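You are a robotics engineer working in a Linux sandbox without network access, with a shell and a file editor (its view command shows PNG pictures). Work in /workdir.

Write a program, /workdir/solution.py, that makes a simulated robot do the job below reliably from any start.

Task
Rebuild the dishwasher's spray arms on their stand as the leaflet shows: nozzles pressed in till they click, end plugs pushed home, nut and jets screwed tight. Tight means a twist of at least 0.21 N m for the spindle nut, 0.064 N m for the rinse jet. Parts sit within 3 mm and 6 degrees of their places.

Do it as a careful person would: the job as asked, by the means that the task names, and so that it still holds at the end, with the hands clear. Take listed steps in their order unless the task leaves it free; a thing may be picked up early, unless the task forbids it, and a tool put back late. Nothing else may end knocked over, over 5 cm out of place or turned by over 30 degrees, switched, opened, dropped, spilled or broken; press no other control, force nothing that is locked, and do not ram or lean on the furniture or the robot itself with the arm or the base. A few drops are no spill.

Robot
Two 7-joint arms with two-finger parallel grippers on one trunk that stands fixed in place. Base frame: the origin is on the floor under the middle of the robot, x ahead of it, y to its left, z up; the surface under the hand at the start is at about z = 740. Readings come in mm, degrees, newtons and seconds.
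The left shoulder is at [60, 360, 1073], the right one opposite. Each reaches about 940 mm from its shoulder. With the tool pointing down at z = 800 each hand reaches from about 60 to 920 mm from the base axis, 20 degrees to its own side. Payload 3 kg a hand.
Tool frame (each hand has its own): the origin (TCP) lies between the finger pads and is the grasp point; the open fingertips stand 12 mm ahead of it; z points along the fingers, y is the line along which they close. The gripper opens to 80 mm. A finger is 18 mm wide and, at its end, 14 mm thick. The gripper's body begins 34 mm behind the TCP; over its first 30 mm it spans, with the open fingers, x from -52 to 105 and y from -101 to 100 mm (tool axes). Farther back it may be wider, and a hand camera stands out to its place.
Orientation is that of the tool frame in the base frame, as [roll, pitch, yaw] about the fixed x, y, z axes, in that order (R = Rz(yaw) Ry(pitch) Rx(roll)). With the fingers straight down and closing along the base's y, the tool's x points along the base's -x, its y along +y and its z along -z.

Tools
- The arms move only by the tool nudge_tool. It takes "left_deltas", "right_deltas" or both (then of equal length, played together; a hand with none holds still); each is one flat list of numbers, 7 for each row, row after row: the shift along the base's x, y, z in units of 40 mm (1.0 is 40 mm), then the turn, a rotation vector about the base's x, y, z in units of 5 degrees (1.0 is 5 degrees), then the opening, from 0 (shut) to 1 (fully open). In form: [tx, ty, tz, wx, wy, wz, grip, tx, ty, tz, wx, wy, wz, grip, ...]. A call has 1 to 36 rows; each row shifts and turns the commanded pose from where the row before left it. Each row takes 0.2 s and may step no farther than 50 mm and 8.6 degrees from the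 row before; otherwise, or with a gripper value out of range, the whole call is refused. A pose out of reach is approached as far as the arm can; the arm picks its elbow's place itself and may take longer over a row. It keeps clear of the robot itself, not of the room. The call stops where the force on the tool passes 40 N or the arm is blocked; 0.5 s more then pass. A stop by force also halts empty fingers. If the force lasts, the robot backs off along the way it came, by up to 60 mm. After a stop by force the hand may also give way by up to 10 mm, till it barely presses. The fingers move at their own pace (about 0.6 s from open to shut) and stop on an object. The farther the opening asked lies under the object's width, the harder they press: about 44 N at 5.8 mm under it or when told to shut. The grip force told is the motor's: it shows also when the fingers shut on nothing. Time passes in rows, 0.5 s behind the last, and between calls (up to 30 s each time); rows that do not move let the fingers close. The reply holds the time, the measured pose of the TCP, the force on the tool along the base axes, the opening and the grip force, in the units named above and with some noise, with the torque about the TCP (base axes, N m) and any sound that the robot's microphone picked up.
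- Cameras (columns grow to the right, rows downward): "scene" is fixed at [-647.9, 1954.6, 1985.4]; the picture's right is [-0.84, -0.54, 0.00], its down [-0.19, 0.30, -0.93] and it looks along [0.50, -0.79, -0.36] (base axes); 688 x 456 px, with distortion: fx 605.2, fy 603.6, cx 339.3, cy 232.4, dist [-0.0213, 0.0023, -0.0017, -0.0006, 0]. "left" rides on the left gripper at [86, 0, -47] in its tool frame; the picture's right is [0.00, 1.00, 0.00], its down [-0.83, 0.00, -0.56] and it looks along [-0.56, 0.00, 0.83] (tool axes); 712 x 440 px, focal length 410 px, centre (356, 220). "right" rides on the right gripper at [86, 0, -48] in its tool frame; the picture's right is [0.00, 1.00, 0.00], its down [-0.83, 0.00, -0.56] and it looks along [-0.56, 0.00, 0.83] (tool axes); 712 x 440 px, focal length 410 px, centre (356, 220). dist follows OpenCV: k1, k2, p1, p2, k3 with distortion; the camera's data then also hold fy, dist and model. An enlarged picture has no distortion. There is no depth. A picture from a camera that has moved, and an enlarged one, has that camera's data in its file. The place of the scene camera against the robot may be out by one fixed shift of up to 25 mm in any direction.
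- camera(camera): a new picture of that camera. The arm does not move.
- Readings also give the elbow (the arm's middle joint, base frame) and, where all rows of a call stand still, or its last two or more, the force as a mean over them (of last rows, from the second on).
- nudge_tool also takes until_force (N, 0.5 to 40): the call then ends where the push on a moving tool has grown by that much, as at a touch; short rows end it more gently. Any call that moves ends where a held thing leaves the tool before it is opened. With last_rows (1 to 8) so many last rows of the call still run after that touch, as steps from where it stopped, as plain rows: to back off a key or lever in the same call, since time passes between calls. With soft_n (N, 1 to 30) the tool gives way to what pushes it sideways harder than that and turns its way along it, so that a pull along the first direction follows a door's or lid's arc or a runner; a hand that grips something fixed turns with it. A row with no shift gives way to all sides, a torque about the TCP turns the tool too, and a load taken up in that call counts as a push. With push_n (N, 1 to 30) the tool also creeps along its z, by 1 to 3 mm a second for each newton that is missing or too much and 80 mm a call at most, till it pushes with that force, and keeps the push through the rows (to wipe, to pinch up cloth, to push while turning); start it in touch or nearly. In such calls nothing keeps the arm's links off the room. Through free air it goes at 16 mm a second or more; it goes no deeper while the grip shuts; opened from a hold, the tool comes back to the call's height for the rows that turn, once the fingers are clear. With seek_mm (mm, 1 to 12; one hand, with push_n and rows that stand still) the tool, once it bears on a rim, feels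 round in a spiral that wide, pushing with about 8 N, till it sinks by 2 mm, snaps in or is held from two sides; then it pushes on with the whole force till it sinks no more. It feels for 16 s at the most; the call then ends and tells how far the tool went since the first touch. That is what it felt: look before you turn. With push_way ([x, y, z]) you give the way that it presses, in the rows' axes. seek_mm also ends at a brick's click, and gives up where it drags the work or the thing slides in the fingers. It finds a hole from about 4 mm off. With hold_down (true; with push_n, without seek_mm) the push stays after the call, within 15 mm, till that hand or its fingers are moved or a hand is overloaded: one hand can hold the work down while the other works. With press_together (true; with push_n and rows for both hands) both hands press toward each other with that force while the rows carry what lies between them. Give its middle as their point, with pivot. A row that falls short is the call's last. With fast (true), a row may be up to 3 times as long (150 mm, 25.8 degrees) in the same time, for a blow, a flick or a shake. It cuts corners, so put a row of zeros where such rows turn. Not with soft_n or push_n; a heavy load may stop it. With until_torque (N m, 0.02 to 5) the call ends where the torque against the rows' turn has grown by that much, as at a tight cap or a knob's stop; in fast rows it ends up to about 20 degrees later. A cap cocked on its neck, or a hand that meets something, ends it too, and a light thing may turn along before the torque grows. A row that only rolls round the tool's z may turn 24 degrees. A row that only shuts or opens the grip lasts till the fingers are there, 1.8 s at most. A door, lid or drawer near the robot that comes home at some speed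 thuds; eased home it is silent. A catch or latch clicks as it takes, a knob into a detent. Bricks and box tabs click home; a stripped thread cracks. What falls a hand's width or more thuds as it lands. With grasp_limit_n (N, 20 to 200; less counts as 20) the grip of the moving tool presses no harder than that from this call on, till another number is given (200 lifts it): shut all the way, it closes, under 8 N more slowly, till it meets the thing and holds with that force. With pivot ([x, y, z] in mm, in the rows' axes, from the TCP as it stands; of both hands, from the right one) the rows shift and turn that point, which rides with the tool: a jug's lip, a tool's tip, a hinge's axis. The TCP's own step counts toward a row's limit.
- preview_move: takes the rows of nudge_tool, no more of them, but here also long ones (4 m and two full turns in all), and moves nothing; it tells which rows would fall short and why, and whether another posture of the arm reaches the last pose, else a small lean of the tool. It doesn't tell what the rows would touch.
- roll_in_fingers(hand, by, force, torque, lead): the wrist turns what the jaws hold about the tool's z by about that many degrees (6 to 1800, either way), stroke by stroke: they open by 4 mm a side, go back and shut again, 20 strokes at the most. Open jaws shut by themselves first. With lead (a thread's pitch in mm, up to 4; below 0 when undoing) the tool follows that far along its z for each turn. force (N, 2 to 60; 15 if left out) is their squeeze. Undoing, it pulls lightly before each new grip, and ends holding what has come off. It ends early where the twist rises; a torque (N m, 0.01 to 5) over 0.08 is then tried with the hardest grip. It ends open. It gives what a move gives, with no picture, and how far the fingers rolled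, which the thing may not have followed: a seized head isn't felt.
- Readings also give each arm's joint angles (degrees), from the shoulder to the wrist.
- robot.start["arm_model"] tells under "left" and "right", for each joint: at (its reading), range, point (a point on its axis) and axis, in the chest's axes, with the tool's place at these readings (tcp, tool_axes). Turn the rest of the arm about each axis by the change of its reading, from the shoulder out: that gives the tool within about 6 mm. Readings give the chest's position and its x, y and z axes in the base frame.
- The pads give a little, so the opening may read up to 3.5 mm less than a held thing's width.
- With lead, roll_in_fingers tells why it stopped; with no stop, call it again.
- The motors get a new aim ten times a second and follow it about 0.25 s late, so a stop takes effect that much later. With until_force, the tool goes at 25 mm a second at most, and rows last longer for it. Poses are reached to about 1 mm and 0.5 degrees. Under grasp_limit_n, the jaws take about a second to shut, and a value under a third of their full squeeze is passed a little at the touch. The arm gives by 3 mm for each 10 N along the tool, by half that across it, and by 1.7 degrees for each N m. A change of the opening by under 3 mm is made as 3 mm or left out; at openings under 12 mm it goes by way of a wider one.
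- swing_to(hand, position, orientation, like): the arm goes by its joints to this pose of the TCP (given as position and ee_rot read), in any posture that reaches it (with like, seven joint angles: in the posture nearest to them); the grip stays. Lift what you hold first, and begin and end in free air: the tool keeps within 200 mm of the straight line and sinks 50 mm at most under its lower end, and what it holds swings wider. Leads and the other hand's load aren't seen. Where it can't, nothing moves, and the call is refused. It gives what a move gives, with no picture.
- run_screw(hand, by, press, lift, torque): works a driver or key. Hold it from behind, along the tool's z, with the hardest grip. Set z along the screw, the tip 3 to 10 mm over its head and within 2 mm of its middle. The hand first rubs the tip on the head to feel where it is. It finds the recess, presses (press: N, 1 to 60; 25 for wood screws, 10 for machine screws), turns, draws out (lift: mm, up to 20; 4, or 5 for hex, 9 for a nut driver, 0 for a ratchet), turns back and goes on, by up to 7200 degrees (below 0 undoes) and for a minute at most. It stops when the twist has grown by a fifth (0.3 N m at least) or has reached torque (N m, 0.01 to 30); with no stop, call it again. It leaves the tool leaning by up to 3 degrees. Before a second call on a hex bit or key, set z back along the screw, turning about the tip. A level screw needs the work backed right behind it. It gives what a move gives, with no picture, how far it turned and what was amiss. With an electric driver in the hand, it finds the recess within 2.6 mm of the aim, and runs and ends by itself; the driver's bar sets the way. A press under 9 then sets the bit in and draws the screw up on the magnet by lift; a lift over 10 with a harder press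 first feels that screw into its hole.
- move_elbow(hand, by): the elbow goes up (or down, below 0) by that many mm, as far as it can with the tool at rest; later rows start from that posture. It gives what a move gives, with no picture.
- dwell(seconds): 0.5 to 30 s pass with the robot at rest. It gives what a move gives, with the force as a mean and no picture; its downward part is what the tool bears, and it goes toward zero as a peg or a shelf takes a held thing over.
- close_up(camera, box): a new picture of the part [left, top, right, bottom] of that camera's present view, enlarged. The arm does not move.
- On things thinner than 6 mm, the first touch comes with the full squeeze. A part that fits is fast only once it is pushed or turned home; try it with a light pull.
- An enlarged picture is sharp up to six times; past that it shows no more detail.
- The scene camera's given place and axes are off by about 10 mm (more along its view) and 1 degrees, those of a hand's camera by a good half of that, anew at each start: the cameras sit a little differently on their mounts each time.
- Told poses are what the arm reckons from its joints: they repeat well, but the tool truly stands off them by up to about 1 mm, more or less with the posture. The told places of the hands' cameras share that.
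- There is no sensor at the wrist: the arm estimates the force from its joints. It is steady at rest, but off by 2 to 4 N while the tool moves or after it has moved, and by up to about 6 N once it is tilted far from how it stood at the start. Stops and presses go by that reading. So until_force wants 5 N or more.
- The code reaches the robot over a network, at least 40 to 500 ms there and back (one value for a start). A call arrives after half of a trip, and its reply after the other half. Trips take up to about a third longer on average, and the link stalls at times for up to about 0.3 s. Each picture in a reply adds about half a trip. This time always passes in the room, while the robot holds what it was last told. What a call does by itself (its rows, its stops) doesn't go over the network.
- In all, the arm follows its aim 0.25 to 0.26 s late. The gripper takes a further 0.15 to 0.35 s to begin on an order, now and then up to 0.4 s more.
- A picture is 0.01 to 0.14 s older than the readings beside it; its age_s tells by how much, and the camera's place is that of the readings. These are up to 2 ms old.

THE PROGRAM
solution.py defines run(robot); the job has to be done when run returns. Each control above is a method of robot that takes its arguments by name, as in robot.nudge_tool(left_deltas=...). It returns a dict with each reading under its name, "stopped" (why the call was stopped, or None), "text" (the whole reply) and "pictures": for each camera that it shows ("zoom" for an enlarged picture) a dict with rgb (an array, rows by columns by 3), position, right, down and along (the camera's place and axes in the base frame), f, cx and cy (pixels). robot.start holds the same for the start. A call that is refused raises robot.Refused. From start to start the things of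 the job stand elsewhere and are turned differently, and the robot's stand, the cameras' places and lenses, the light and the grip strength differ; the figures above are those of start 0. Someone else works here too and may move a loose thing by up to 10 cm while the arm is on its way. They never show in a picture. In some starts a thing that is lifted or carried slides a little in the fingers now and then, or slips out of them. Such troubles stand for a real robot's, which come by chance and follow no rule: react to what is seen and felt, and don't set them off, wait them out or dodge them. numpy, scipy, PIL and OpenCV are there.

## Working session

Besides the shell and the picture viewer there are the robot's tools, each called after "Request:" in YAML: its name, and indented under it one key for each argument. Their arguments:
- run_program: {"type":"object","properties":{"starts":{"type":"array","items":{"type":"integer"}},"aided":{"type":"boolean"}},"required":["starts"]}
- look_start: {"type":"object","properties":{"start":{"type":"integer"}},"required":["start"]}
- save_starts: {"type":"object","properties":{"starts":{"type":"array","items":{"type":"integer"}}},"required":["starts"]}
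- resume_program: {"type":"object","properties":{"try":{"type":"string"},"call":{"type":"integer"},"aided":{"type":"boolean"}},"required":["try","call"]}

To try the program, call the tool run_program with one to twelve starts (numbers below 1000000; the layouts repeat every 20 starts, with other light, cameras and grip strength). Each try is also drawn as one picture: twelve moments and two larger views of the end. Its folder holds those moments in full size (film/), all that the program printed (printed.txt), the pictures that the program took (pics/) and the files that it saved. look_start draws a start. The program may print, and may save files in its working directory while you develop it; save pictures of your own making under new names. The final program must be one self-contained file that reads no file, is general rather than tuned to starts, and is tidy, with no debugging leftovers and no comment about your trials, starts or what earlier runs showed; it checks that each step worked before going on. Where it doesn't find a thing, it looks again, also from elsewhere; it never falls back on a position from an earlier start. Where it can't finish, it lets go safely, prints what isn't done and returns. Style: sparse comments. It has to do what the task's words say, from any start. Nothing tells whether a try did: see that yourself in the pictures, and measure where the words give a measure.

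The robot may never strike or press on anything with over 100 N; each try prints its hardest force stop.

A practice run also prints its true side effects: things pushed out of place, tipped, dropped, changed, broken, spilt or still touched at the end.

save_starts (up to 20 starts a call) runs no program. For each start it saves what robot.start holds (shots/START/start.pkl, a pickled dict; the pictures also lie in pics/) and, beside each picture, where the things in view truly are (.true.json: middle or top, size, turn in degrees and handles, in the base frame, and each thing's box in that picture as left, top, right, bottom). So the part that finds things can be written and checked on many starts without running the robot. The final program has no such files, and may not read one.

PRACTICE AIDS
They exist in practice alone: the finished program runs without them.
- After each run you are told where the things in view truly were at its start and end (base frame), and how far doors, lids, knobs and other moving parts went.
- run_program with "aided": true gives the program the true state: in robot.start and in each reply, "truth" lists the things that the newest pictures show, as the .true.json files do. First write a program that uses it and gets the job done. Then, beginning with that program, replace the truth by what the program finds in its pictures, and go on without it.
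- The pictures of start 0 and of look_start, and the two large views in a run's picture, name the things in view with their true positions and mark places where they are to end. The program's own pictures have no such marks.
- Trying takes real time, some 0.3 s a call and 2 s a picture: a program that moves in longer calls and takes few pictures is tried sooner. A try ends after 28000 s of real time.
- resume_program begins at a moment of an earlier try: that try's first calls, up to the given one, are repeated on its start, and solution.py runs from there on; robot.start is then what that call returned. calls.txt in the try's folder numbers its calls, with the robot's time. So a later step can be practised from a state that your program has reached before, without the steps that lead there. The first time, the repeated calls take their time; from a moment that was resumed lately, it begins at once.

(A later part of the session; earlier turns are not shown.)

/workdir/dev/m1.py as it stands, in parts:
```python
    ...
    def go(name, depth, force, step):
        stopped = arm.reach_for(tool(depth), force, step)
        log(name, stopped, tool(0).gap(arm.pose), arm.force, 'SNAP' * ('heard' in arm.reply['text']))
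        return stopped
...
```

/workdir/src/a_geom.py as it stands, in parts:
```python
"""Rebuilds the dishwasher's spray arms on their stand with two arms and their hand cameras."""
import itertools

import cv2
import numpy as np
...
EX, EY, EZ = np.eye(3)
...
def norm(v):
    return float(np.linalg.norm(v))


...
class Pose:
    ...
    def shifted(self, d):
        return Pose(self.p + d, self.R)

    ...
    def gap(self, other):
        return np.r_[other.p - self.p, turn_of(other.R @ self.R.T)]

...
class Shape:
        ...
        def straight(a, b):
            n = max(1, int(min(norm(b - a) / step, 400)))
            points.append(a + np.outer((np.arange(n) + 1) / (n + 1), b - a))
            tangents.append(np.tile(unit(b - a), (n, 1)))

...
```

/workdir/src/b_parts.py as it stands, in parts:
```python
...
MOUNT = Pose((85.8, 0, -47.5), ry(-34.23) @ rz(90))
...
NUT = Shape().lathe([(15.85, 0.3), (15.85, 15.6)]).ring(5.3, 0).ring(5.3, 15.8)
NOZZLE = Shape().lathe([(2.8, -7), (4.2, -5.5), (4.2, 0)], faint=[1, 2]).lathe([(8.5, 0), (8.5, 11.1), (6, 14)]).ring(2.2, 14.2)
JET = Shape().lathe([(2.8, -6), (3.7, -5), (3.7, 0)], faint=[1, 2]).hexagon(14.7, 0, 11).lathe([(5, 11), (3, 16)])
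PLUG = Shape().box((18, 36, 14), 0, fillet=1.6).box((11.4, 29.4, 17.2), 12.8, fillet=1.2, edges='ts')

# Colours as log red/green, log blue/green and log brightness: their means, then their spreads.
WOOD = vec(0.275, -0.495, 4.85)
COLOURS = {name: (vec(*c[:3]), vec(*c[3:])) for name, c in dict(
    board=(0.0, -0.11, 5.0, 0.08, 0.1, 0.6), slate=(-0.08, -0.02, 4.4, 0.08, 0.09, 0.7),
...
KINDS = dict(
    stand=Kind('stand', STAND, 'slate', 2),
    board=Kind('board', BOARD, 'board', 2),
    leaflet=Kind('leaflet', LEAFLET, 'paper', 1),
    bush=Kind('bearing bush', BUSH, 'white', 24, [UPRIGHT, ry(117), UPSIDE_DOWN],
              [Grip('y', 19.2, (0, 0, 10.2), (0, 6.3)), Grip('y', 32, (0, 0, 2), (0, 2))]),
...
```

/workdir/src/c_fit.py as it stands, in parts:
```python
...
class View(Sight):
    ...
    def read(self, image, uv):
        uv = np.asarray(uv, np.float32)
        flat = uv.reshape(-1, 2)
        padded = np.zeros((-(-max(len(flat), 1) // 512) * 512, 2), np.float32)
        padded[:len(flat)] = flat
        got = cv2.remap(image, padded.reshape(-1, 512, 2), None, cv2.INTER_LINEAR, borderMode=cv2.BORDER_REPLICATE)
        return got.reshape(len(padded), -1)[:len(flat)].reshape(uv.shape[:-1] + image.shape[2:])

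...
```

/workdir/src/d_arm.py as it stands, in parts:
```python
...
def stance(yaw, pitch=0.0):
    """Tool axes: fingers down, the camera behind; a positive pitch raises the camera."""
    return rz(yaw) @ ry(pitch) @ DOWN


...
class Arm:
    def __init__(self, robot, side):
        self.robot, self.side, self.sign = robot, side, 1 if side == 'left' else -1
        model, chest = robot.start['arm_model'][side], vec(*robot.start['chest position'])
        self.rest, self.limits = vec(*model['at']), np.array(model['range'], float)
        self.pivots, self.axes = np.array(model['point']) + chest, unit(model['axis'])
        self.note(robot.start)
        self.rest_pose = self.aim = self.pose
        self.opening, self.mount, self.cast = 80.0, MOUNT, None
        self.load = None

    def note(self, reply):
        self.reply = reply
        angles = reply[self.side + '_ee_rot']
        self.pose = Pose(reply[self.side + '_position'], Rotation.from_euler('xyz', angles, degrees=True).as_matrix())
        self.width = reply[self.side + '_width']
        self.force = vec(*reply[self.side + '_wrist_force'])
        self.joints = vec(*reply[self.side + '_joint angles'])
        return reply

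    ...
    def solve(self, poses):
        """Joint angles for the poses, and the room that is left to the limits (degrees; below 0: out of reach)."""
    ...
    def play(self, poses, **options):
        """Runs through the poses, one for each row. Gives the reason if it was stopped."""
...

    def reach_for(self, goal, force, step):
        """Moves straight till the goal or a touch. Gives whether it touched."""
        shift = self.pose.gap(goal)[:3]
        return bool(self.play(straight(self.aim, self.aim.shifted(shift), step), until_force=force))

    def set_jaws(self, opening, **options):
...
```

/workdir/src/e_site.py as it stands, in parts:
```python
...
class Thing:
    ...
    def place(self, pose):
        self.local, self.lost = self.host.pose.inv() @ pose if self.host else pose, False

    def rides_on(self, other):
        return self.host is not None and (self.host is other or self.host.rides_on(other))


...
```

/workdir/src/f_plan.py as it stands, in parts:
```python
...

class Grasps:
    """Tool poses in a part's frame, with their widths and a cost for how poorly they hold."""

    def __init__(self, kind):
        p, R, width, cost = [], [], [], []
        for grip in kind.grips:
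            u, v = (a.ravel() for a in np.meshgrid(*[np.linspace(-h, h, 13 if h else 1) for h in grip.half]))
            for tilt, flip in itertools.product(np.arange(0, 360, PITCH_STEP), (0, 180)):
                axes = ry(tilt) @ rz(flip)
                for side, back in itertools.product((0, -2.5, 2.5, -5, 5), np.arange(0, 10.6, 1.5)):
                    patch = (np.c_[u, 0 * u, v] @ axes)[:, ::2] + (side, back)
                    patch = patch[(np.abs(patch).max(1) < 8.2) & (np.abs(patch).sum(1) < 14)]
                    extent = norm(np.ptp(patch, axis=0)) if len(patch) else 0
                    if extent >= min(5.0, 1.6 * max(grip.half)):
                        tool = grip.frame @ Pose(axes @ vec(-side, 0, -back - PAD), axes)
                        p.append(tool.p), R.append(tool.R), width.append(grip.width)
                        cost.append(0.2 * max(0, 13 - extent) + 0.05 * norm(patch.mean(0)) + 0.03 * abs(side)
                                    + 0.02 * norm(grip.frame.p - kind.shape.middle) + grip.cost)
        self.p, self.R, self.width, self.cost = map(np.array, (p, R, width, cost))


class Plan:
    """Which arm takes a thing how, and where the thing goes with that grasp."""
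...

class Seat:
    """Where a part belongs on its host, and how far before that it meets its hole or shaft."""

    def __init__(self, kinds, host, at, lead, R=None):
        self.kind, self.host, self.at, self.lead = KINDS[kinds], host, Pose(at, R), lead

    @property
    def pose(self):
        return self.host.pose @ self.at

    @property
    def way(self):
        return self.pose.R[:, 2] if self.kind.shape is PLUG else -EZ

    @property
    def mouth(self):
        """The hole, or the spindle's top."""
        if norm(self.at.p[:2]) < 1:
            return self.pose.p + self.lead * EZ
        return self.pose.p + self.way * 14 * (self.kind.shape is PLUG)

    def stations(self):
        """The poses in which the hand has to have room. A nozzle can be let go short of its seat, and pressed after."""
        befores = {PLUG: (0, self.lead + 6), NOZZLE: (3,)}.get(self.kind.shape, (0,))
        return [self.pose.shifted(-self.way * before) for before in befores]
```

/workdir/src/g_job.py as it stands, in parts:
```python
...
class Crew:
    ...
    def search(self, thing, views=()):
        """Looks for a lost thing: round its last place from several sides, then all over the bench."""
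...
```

View /tmp/m.png

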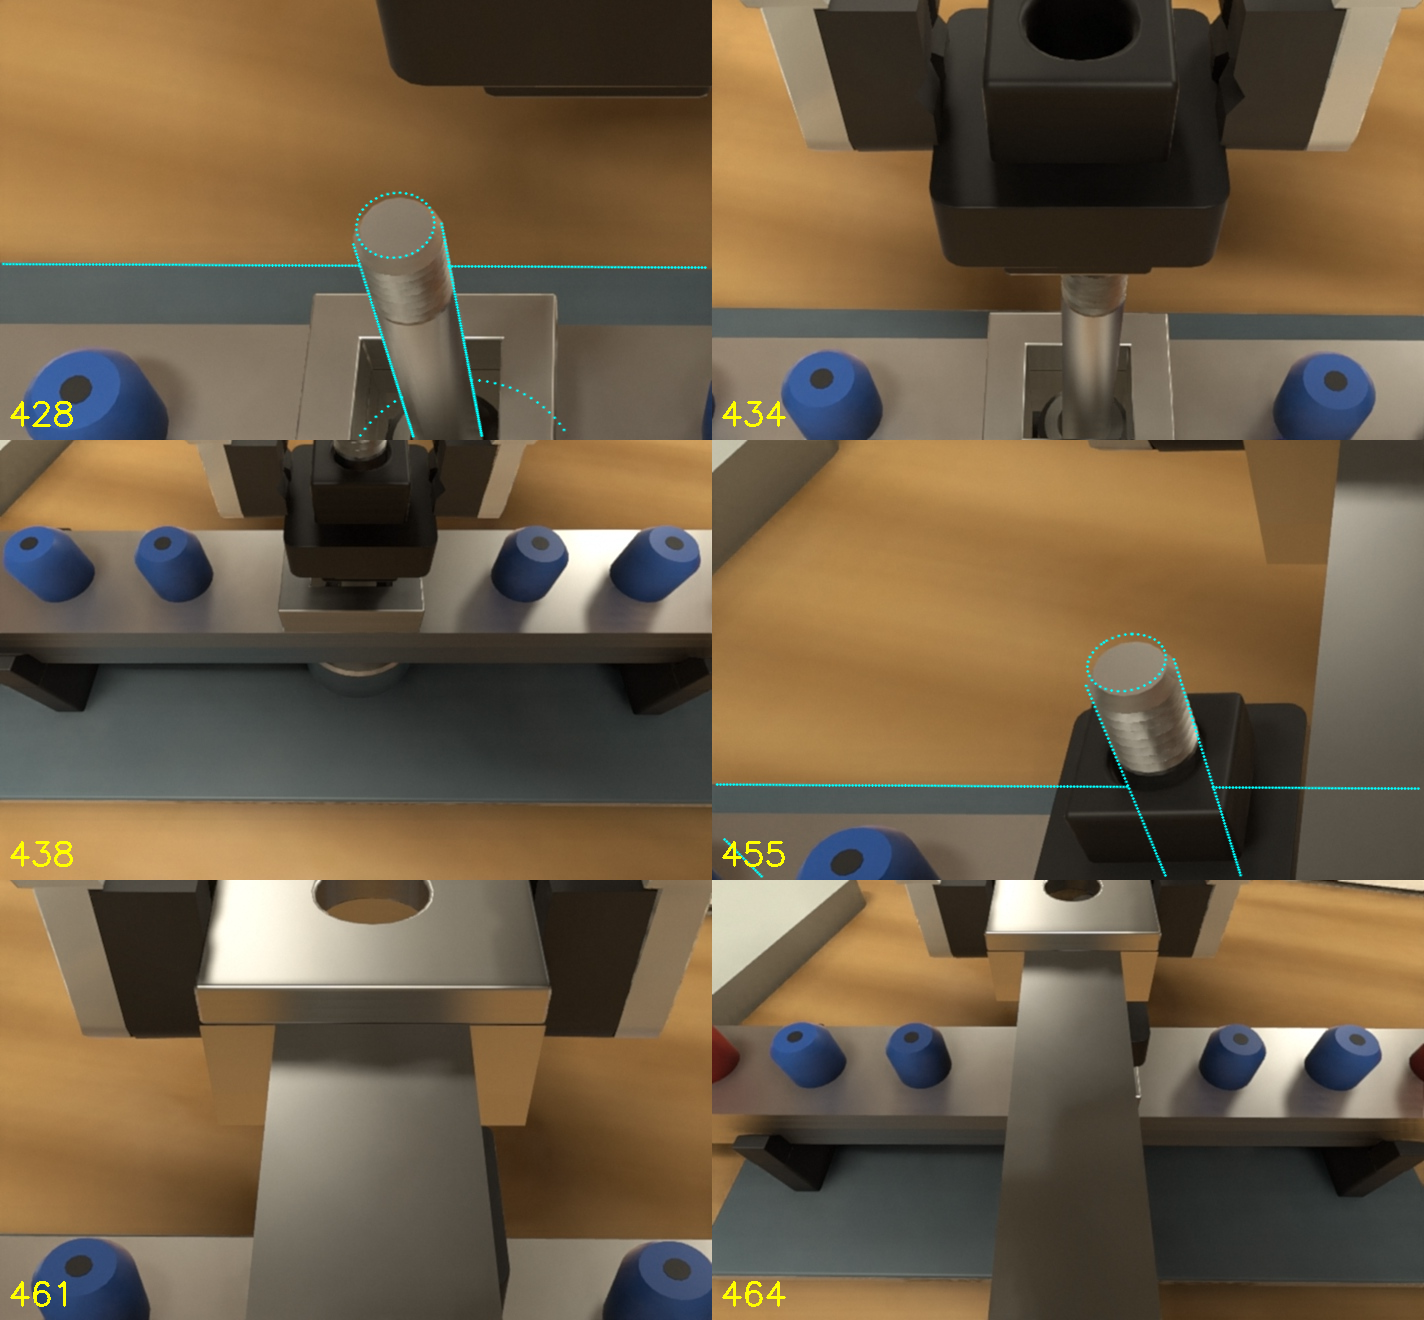

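```bash
cd /workdir; cp -r src /tmp/src_bak; python3 - <<'E'
import re
def sub(f, a, b):
    s=open(f).read(); assert s.count(a)==1, (f, a, s.count(a)); open(f,'w').write(s.replace(a,b))

# ---- arm
f='src/d_arm.py'
sub(f,"""        self.load = None

""","""        self.load, self.clicked = None, False

""")
sub(f,"""        self.note(robot.start)
        self.rest_pose = self.aim = self.pose
        self.opening, self.mount, self.cast = 80.0, MOUNT, None
        self.load, self.clicked = None, False
""","""        self.opening, self.mount, self.cast = 80.0, MOUNT, None
        self.load, self.clicked = None, False
        self.note(robot.start)
        self.rest_pose = self.aim = self.pose
""")
sub(f,"""        self.reply = reply
""","""        self.clicked |= bool(re.search(r'heard:.*(snap|click)', reply.get('text', '')))
""")
sub(f,"""    def reach_for(self, goal, force, step):
        \"\"\"Moves straight till the goal or a touch. Gives whether it touched.\"\"\"
        shift = self.pose.gap(goal)[:3]
        return bool(self.play(straight(self.aim, self.aim.shifted(shift), step), until_force=force))
""","""    def press(self, shift, force, step):
        \"\"\"Moves straight by that shift, or till a touch. Gives whether it touched.\"\"\"
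        return bool(self.play(straight(self.aim, self.aim.shifted(shift), step), until_force=force))

    def feel(self, way):
        \"\"\"Feels round for the hole that the held part has missed.\"\"\"
        self.play([self.aim] * 4, push_n=9, push_way=[float(x) for x in way], seek_mm=3)
        self.aim = self.pose

    def ease(self):
        \"\"\"Stops pushing.\"\"\"
        self.play([self.pose] * 2)

    def back_off(self, shift):
        self.play(straight(self.aim, self.pose.shifted(shift), 8))
        self.aim = self.pose

    def twist(self, by, torque, lead):
        \"\"\"Screws the part between the fingers in. Gives the robot's account of it.\"\"\"
        reply = self.note(self.robot.roll_in_fingers(hand=self.side, by=by, force=15, torque=torque, lead=lead))
        self.aim, self.opening = self.pose, self.width
        return reply['text']

    def unwind(self):
        \"\"\"Brings a high arm back to its usual posture if it has drifted into another.\"\"\"
        goal = Pose((480, self.sign * 380, 1050), stance(0))
        usual = self.solve([self.pose, goal])[0]
        if np.abs(self.joints - usual[0]).max() > 50 or self.joints[5] < 2:
            self.note(self.robot.swing_to(hand=self.side, position=goal.p.tolist(), orientation=[180, 0, 180], like=usual[1].tolist()))
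            self.aim = self.pose
""")
sub('src/a_geom.py',"import itertools\n","import itertools\nimport re\n")

# ---- site
f='src/e_site.py'
sub(f,"""    def rides_on(self, other):""","""    def attach(self, host):
        pose, self.host = self.pose, host
        self.place(pose)

    def lose(self):
        self.attach(None)
        self.lost, self.held = True, False

    def rides_on(self, other):""")

# ---- plan
f='src/f_plan.py'
sub(f,"np.arange(0, 10.6, 1.5)","np.arange(0, 10.6, 1.3)")
sub(f,"""        self.p, self.R, self.width, self.cost = map(np.array, (p, R, width, cost))
""","""        self.p, self.R, self.width, self.cost = map(np.array, (p, R, width, cost))
        if kind.shape in THREADS:
            self.cost += 5 * ~on_axis(self.p, self.R)
""")
sub(f,"""class Grasps:""","""def on_axis(p, R):
    \"\"\"Whether a grasp lets the wrist turn the part about its own axis.\"\"\"
    return (np.abs(p[..., :2]).max(-1) < 0.5) & (R[..., 2, 2] < -0.999)


class Grasps:""")
s=open(f).read()
s=s[:s.index("class Seat:")]+'''class Seat:
    """Where a part belongs on its host, and how far before that it meets its hole or shaft."""

    def __init__(self, kind, host, at, lead, R=None):
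        self.kind, self.host, self.at, self.lead = KINDS[kind], host, Pose(at, R), lead
        self.on_spindle = norm(self.at.p[:2]) < 1
        self.bearer = (host.host or host) if self.on_spindle else host
        self.part, self.done = None, False

    @property
    def pose(self):
        pose = self.host.pose @ self.at
        return Pose(self.bearer.pose(EZ * (pose.p - self.bearer.pose.p)), pose.R) if self.on_spindle else pose

    @property
    def way(self):
        return self.pose.R[:, 2] if self.kind.shape is PLUG else -EZ

    @property
    def mouth(self):
        """The hole, or the spindle's top."""
        if self.on_spindle:
            return self.pose.p + self.lead * EZ
        return self.pose.p + self.way * 14 * (self.kind.shape is PLUG)

    def short(self, pose):
        """How far a part in that pose still has to go."""
        return float((self.pose.p - pose.p) @ self.way)

    def stations(self):
        """The poses in which the hand has to have room. A nozzle can be let go short of its seat, and pressed after."""
        befores = {PLUG: (0, self.lead + 6), NOZZLE: (3,)}.get(self.kind.shape, (0,))
        return [self.pose.shifted(-self.way * before) for before in befores]
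'''
open(f,'w').write(s)

sub('src/b_parts.py',"""

# Colours as log""","""
# The pitch of each thread, and the twist that it is tightened with.
THREADS = {NUT: (1.5, 0.3), JET: (1.0, 0.095)}

# Colours as log""")
E
grep -n "reach_for\|\.reply" src/*.py
```

```text
src/g_job.py:212:        if arm.reach_for(tool, 9, 4):
src/g_job.py:253:        arm.reach_for(tool.shifted(EZ * -3), 5, 1)
```

```bash
cd /workdir; grep -h "\] \(in\|half\|press\|poke\|spare\|down\) " runs/014_start14/log.txt runs/014_start3/log.txt | sed 's/np.float64//' | cut -c1-130; grep -h "seek_mm" runs/*/log.txt | cut -c1-30,230-700 | tail -3
```

```text
[62 123s] in False [ 0.16 -0.06 71.69  0.22  0.21 -0.06] [-1.7  0.   0. ] 
[63 130s] down False [ 0.16 -0.06 -0.61  0.26  0.14 -0.13] [-3.5 -1.5  2.6] 
[89 168s] in False [ 0.27 -0.46 68.58  0.13  0.07 -0.06] [ 0.7  0.3 -1.1] 
[90 175s] down False [ 0.57 -0.26 -0.62 -0.12 -0.19  0.04] [-0.4  1.4  6. ] 
[120 214s] spare 1.6773624001680218
[121 216s] in True [ 0.45  0.05  5.77 -0.15 -0.19 -0.  ] [-0.3  0.7  2.4] 
[123 220s] press False [ 0.75 -0.15 -0.83 -0.08 -0.48  0.  ] [-3.6  3.5 18. ] SNAP
[151 254s] spare 1.9557824017750818
[152 257s] in True [-0.13 -0.11  6.01 -0.11 -0.38 -0.34] [0.  2.4 3.7] 
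[154 260s] press False [-0.03 -0.31 -0.79 -0.07 -0.58 -0.34] [-5.2  5.8 22.7] SNAP
[177 287s] spare 1.8443379419528583
[178 290s] in True [ 0.28 -0.04  5.74  0.14  0.2   0.21] [-1.4  1.1  3. ] 
[180 293s] press False [ 0.48 -0.44 -0.66  0.18  0.    0.21] [-4.2  4.7 19.2] SNAP
[205 325s] spare 2.1997376702831843
[206 328s] in True [ 0.01  0.12  6.23  0.11 -0.05 -0.08] [0.7 0.7 3. ] 
[208 331s] press False [ 0.31 -0.28 -0.47  0.15 -0.25 -0.08] [-5.3  5.8 18. ] SNAP
[250 394s] spare 0.07625904796839222
[251 397s] in True [-0.02  0.77  6.08 -0.06 -0.01  0.06] [1.3 2.7 4.1] 
[253 399s] half False [-0.22  0.57  0.78 -0.   -0.18  0.1 ] [-0.3  5.8 12.2] SNAP
[278 430s] spare 2.0124281491348484
[279 433s] in True [-0.03 -0.08  5.76 -0.06  0.13 -0.15] [0.3 1.4 2.7] 
[281 436s] press False [ 0.17 -0.38 -0.54  0.01  0.01 -0.14] [-6.2  6.  16.9] SNAP
[64 115s] in False [ 0.18  0.03 72.57 -0.06  0.32  0.02] [-0.6 -1.6 -1.6] 
[65 122s] down True [ 0.08  0.23  0.07 -0.06  0.32  0.02] [ 0.3 -0.8 -0.5] 
[95 162s] in False [ 0.39 -0.05 68.61  0.02  0.04 -0.05] [-0.3 -0.9 -4. ] 
[96 168s] down True [ 0.79  0.25 -0.19 -0.08  0.06  0.05] [ 0.5  0.  -1.5] 
[144 235s] spare -0.7121342538318913
[145 236s] in True [ 0.17 -0.08  7.84  0.15 -0.11  0.03] [-1.4  0.5  0.3] 
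[147 239s] half True [ 0.07  0.22  3.54  0.15 -0.11  0.03] [-1.7  1.2  1.2] 
[155 249s] poke True [ 0.91 -0.34 26.01] [0.5 0.3 1.7] SNAP
[179 275s] spare 2.661917161233532
[180 277s] in True [ 0.04  0.27  5.83 -0.02 -0.15  0.28] [-0.3  1.1  1.9] 
[182 280s] press False [ 0.14  0.17 -0.97 -0.08 -0.23  0.28] [-5.8  6.3 20.5] SNAP
[206 308s] spare 1.6349315684933572
[207 310s] in True [-0.27 -0.2   5.49  0.16  0.03 -0.05] [0.1 1.  1.9] 
[209 313s] press False [ 0.13 -0.3  -0.81  0.24 -0.03  0.05] [-4.8  5.7 19.3] SNAP
[233 338s] spare 2.6731919577540566
[234 340s] in True [ 0.16 -0.53  5.79 -0.08  0.21 -0.03] [-0.1  0.5  1.7] 
[236 343s] press False [ 0.16 -0.53 -1.11 -0.07  0.07 -0.03] [-5.7  1.9 21.9] SNAP
[286 424s] spare -0.4256195852121891
[287 426s] in True [-0.3  -0.12  6.25  0.08 -0.39 -0.07] [ 2.3 -1.2  1.8] 
[289 428s] half True [-0.3   0.38  1.95 -0.18 -0.56 -0.1 ] [ 0.8 -1.4  1.9] 
[158 267s]   . nudge_tool {'lethe left tool went since the first touch: [-1.6, -0.7, -2.7] head pan, tilt: [5.3, 46.5] stopped in row 4 (left hand): it sank and bears again, or is held from two sides; the commanded pose is now the measured one
[216 358s]   . nudge_tool {'le left tool went since the first touch: [-0.7, 1.3, -2.3] head pan, tilt: [5.3, 46.5] stops so far: 1, the hardest at 40 N stopped in row 4 (left hand): it sank and bears again, or is held from two sides; the commanded pose is now the measured one
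[436 692s]   . nudge_tool {'rihe right tool went since the first touch: [1.4, -3.4, -44.6] head pan, tilt: [5.3, 46.5] stopped in row 4 (right hand): it sank and bears again, or is held from two sides; the commanded pose is now the measured one
```

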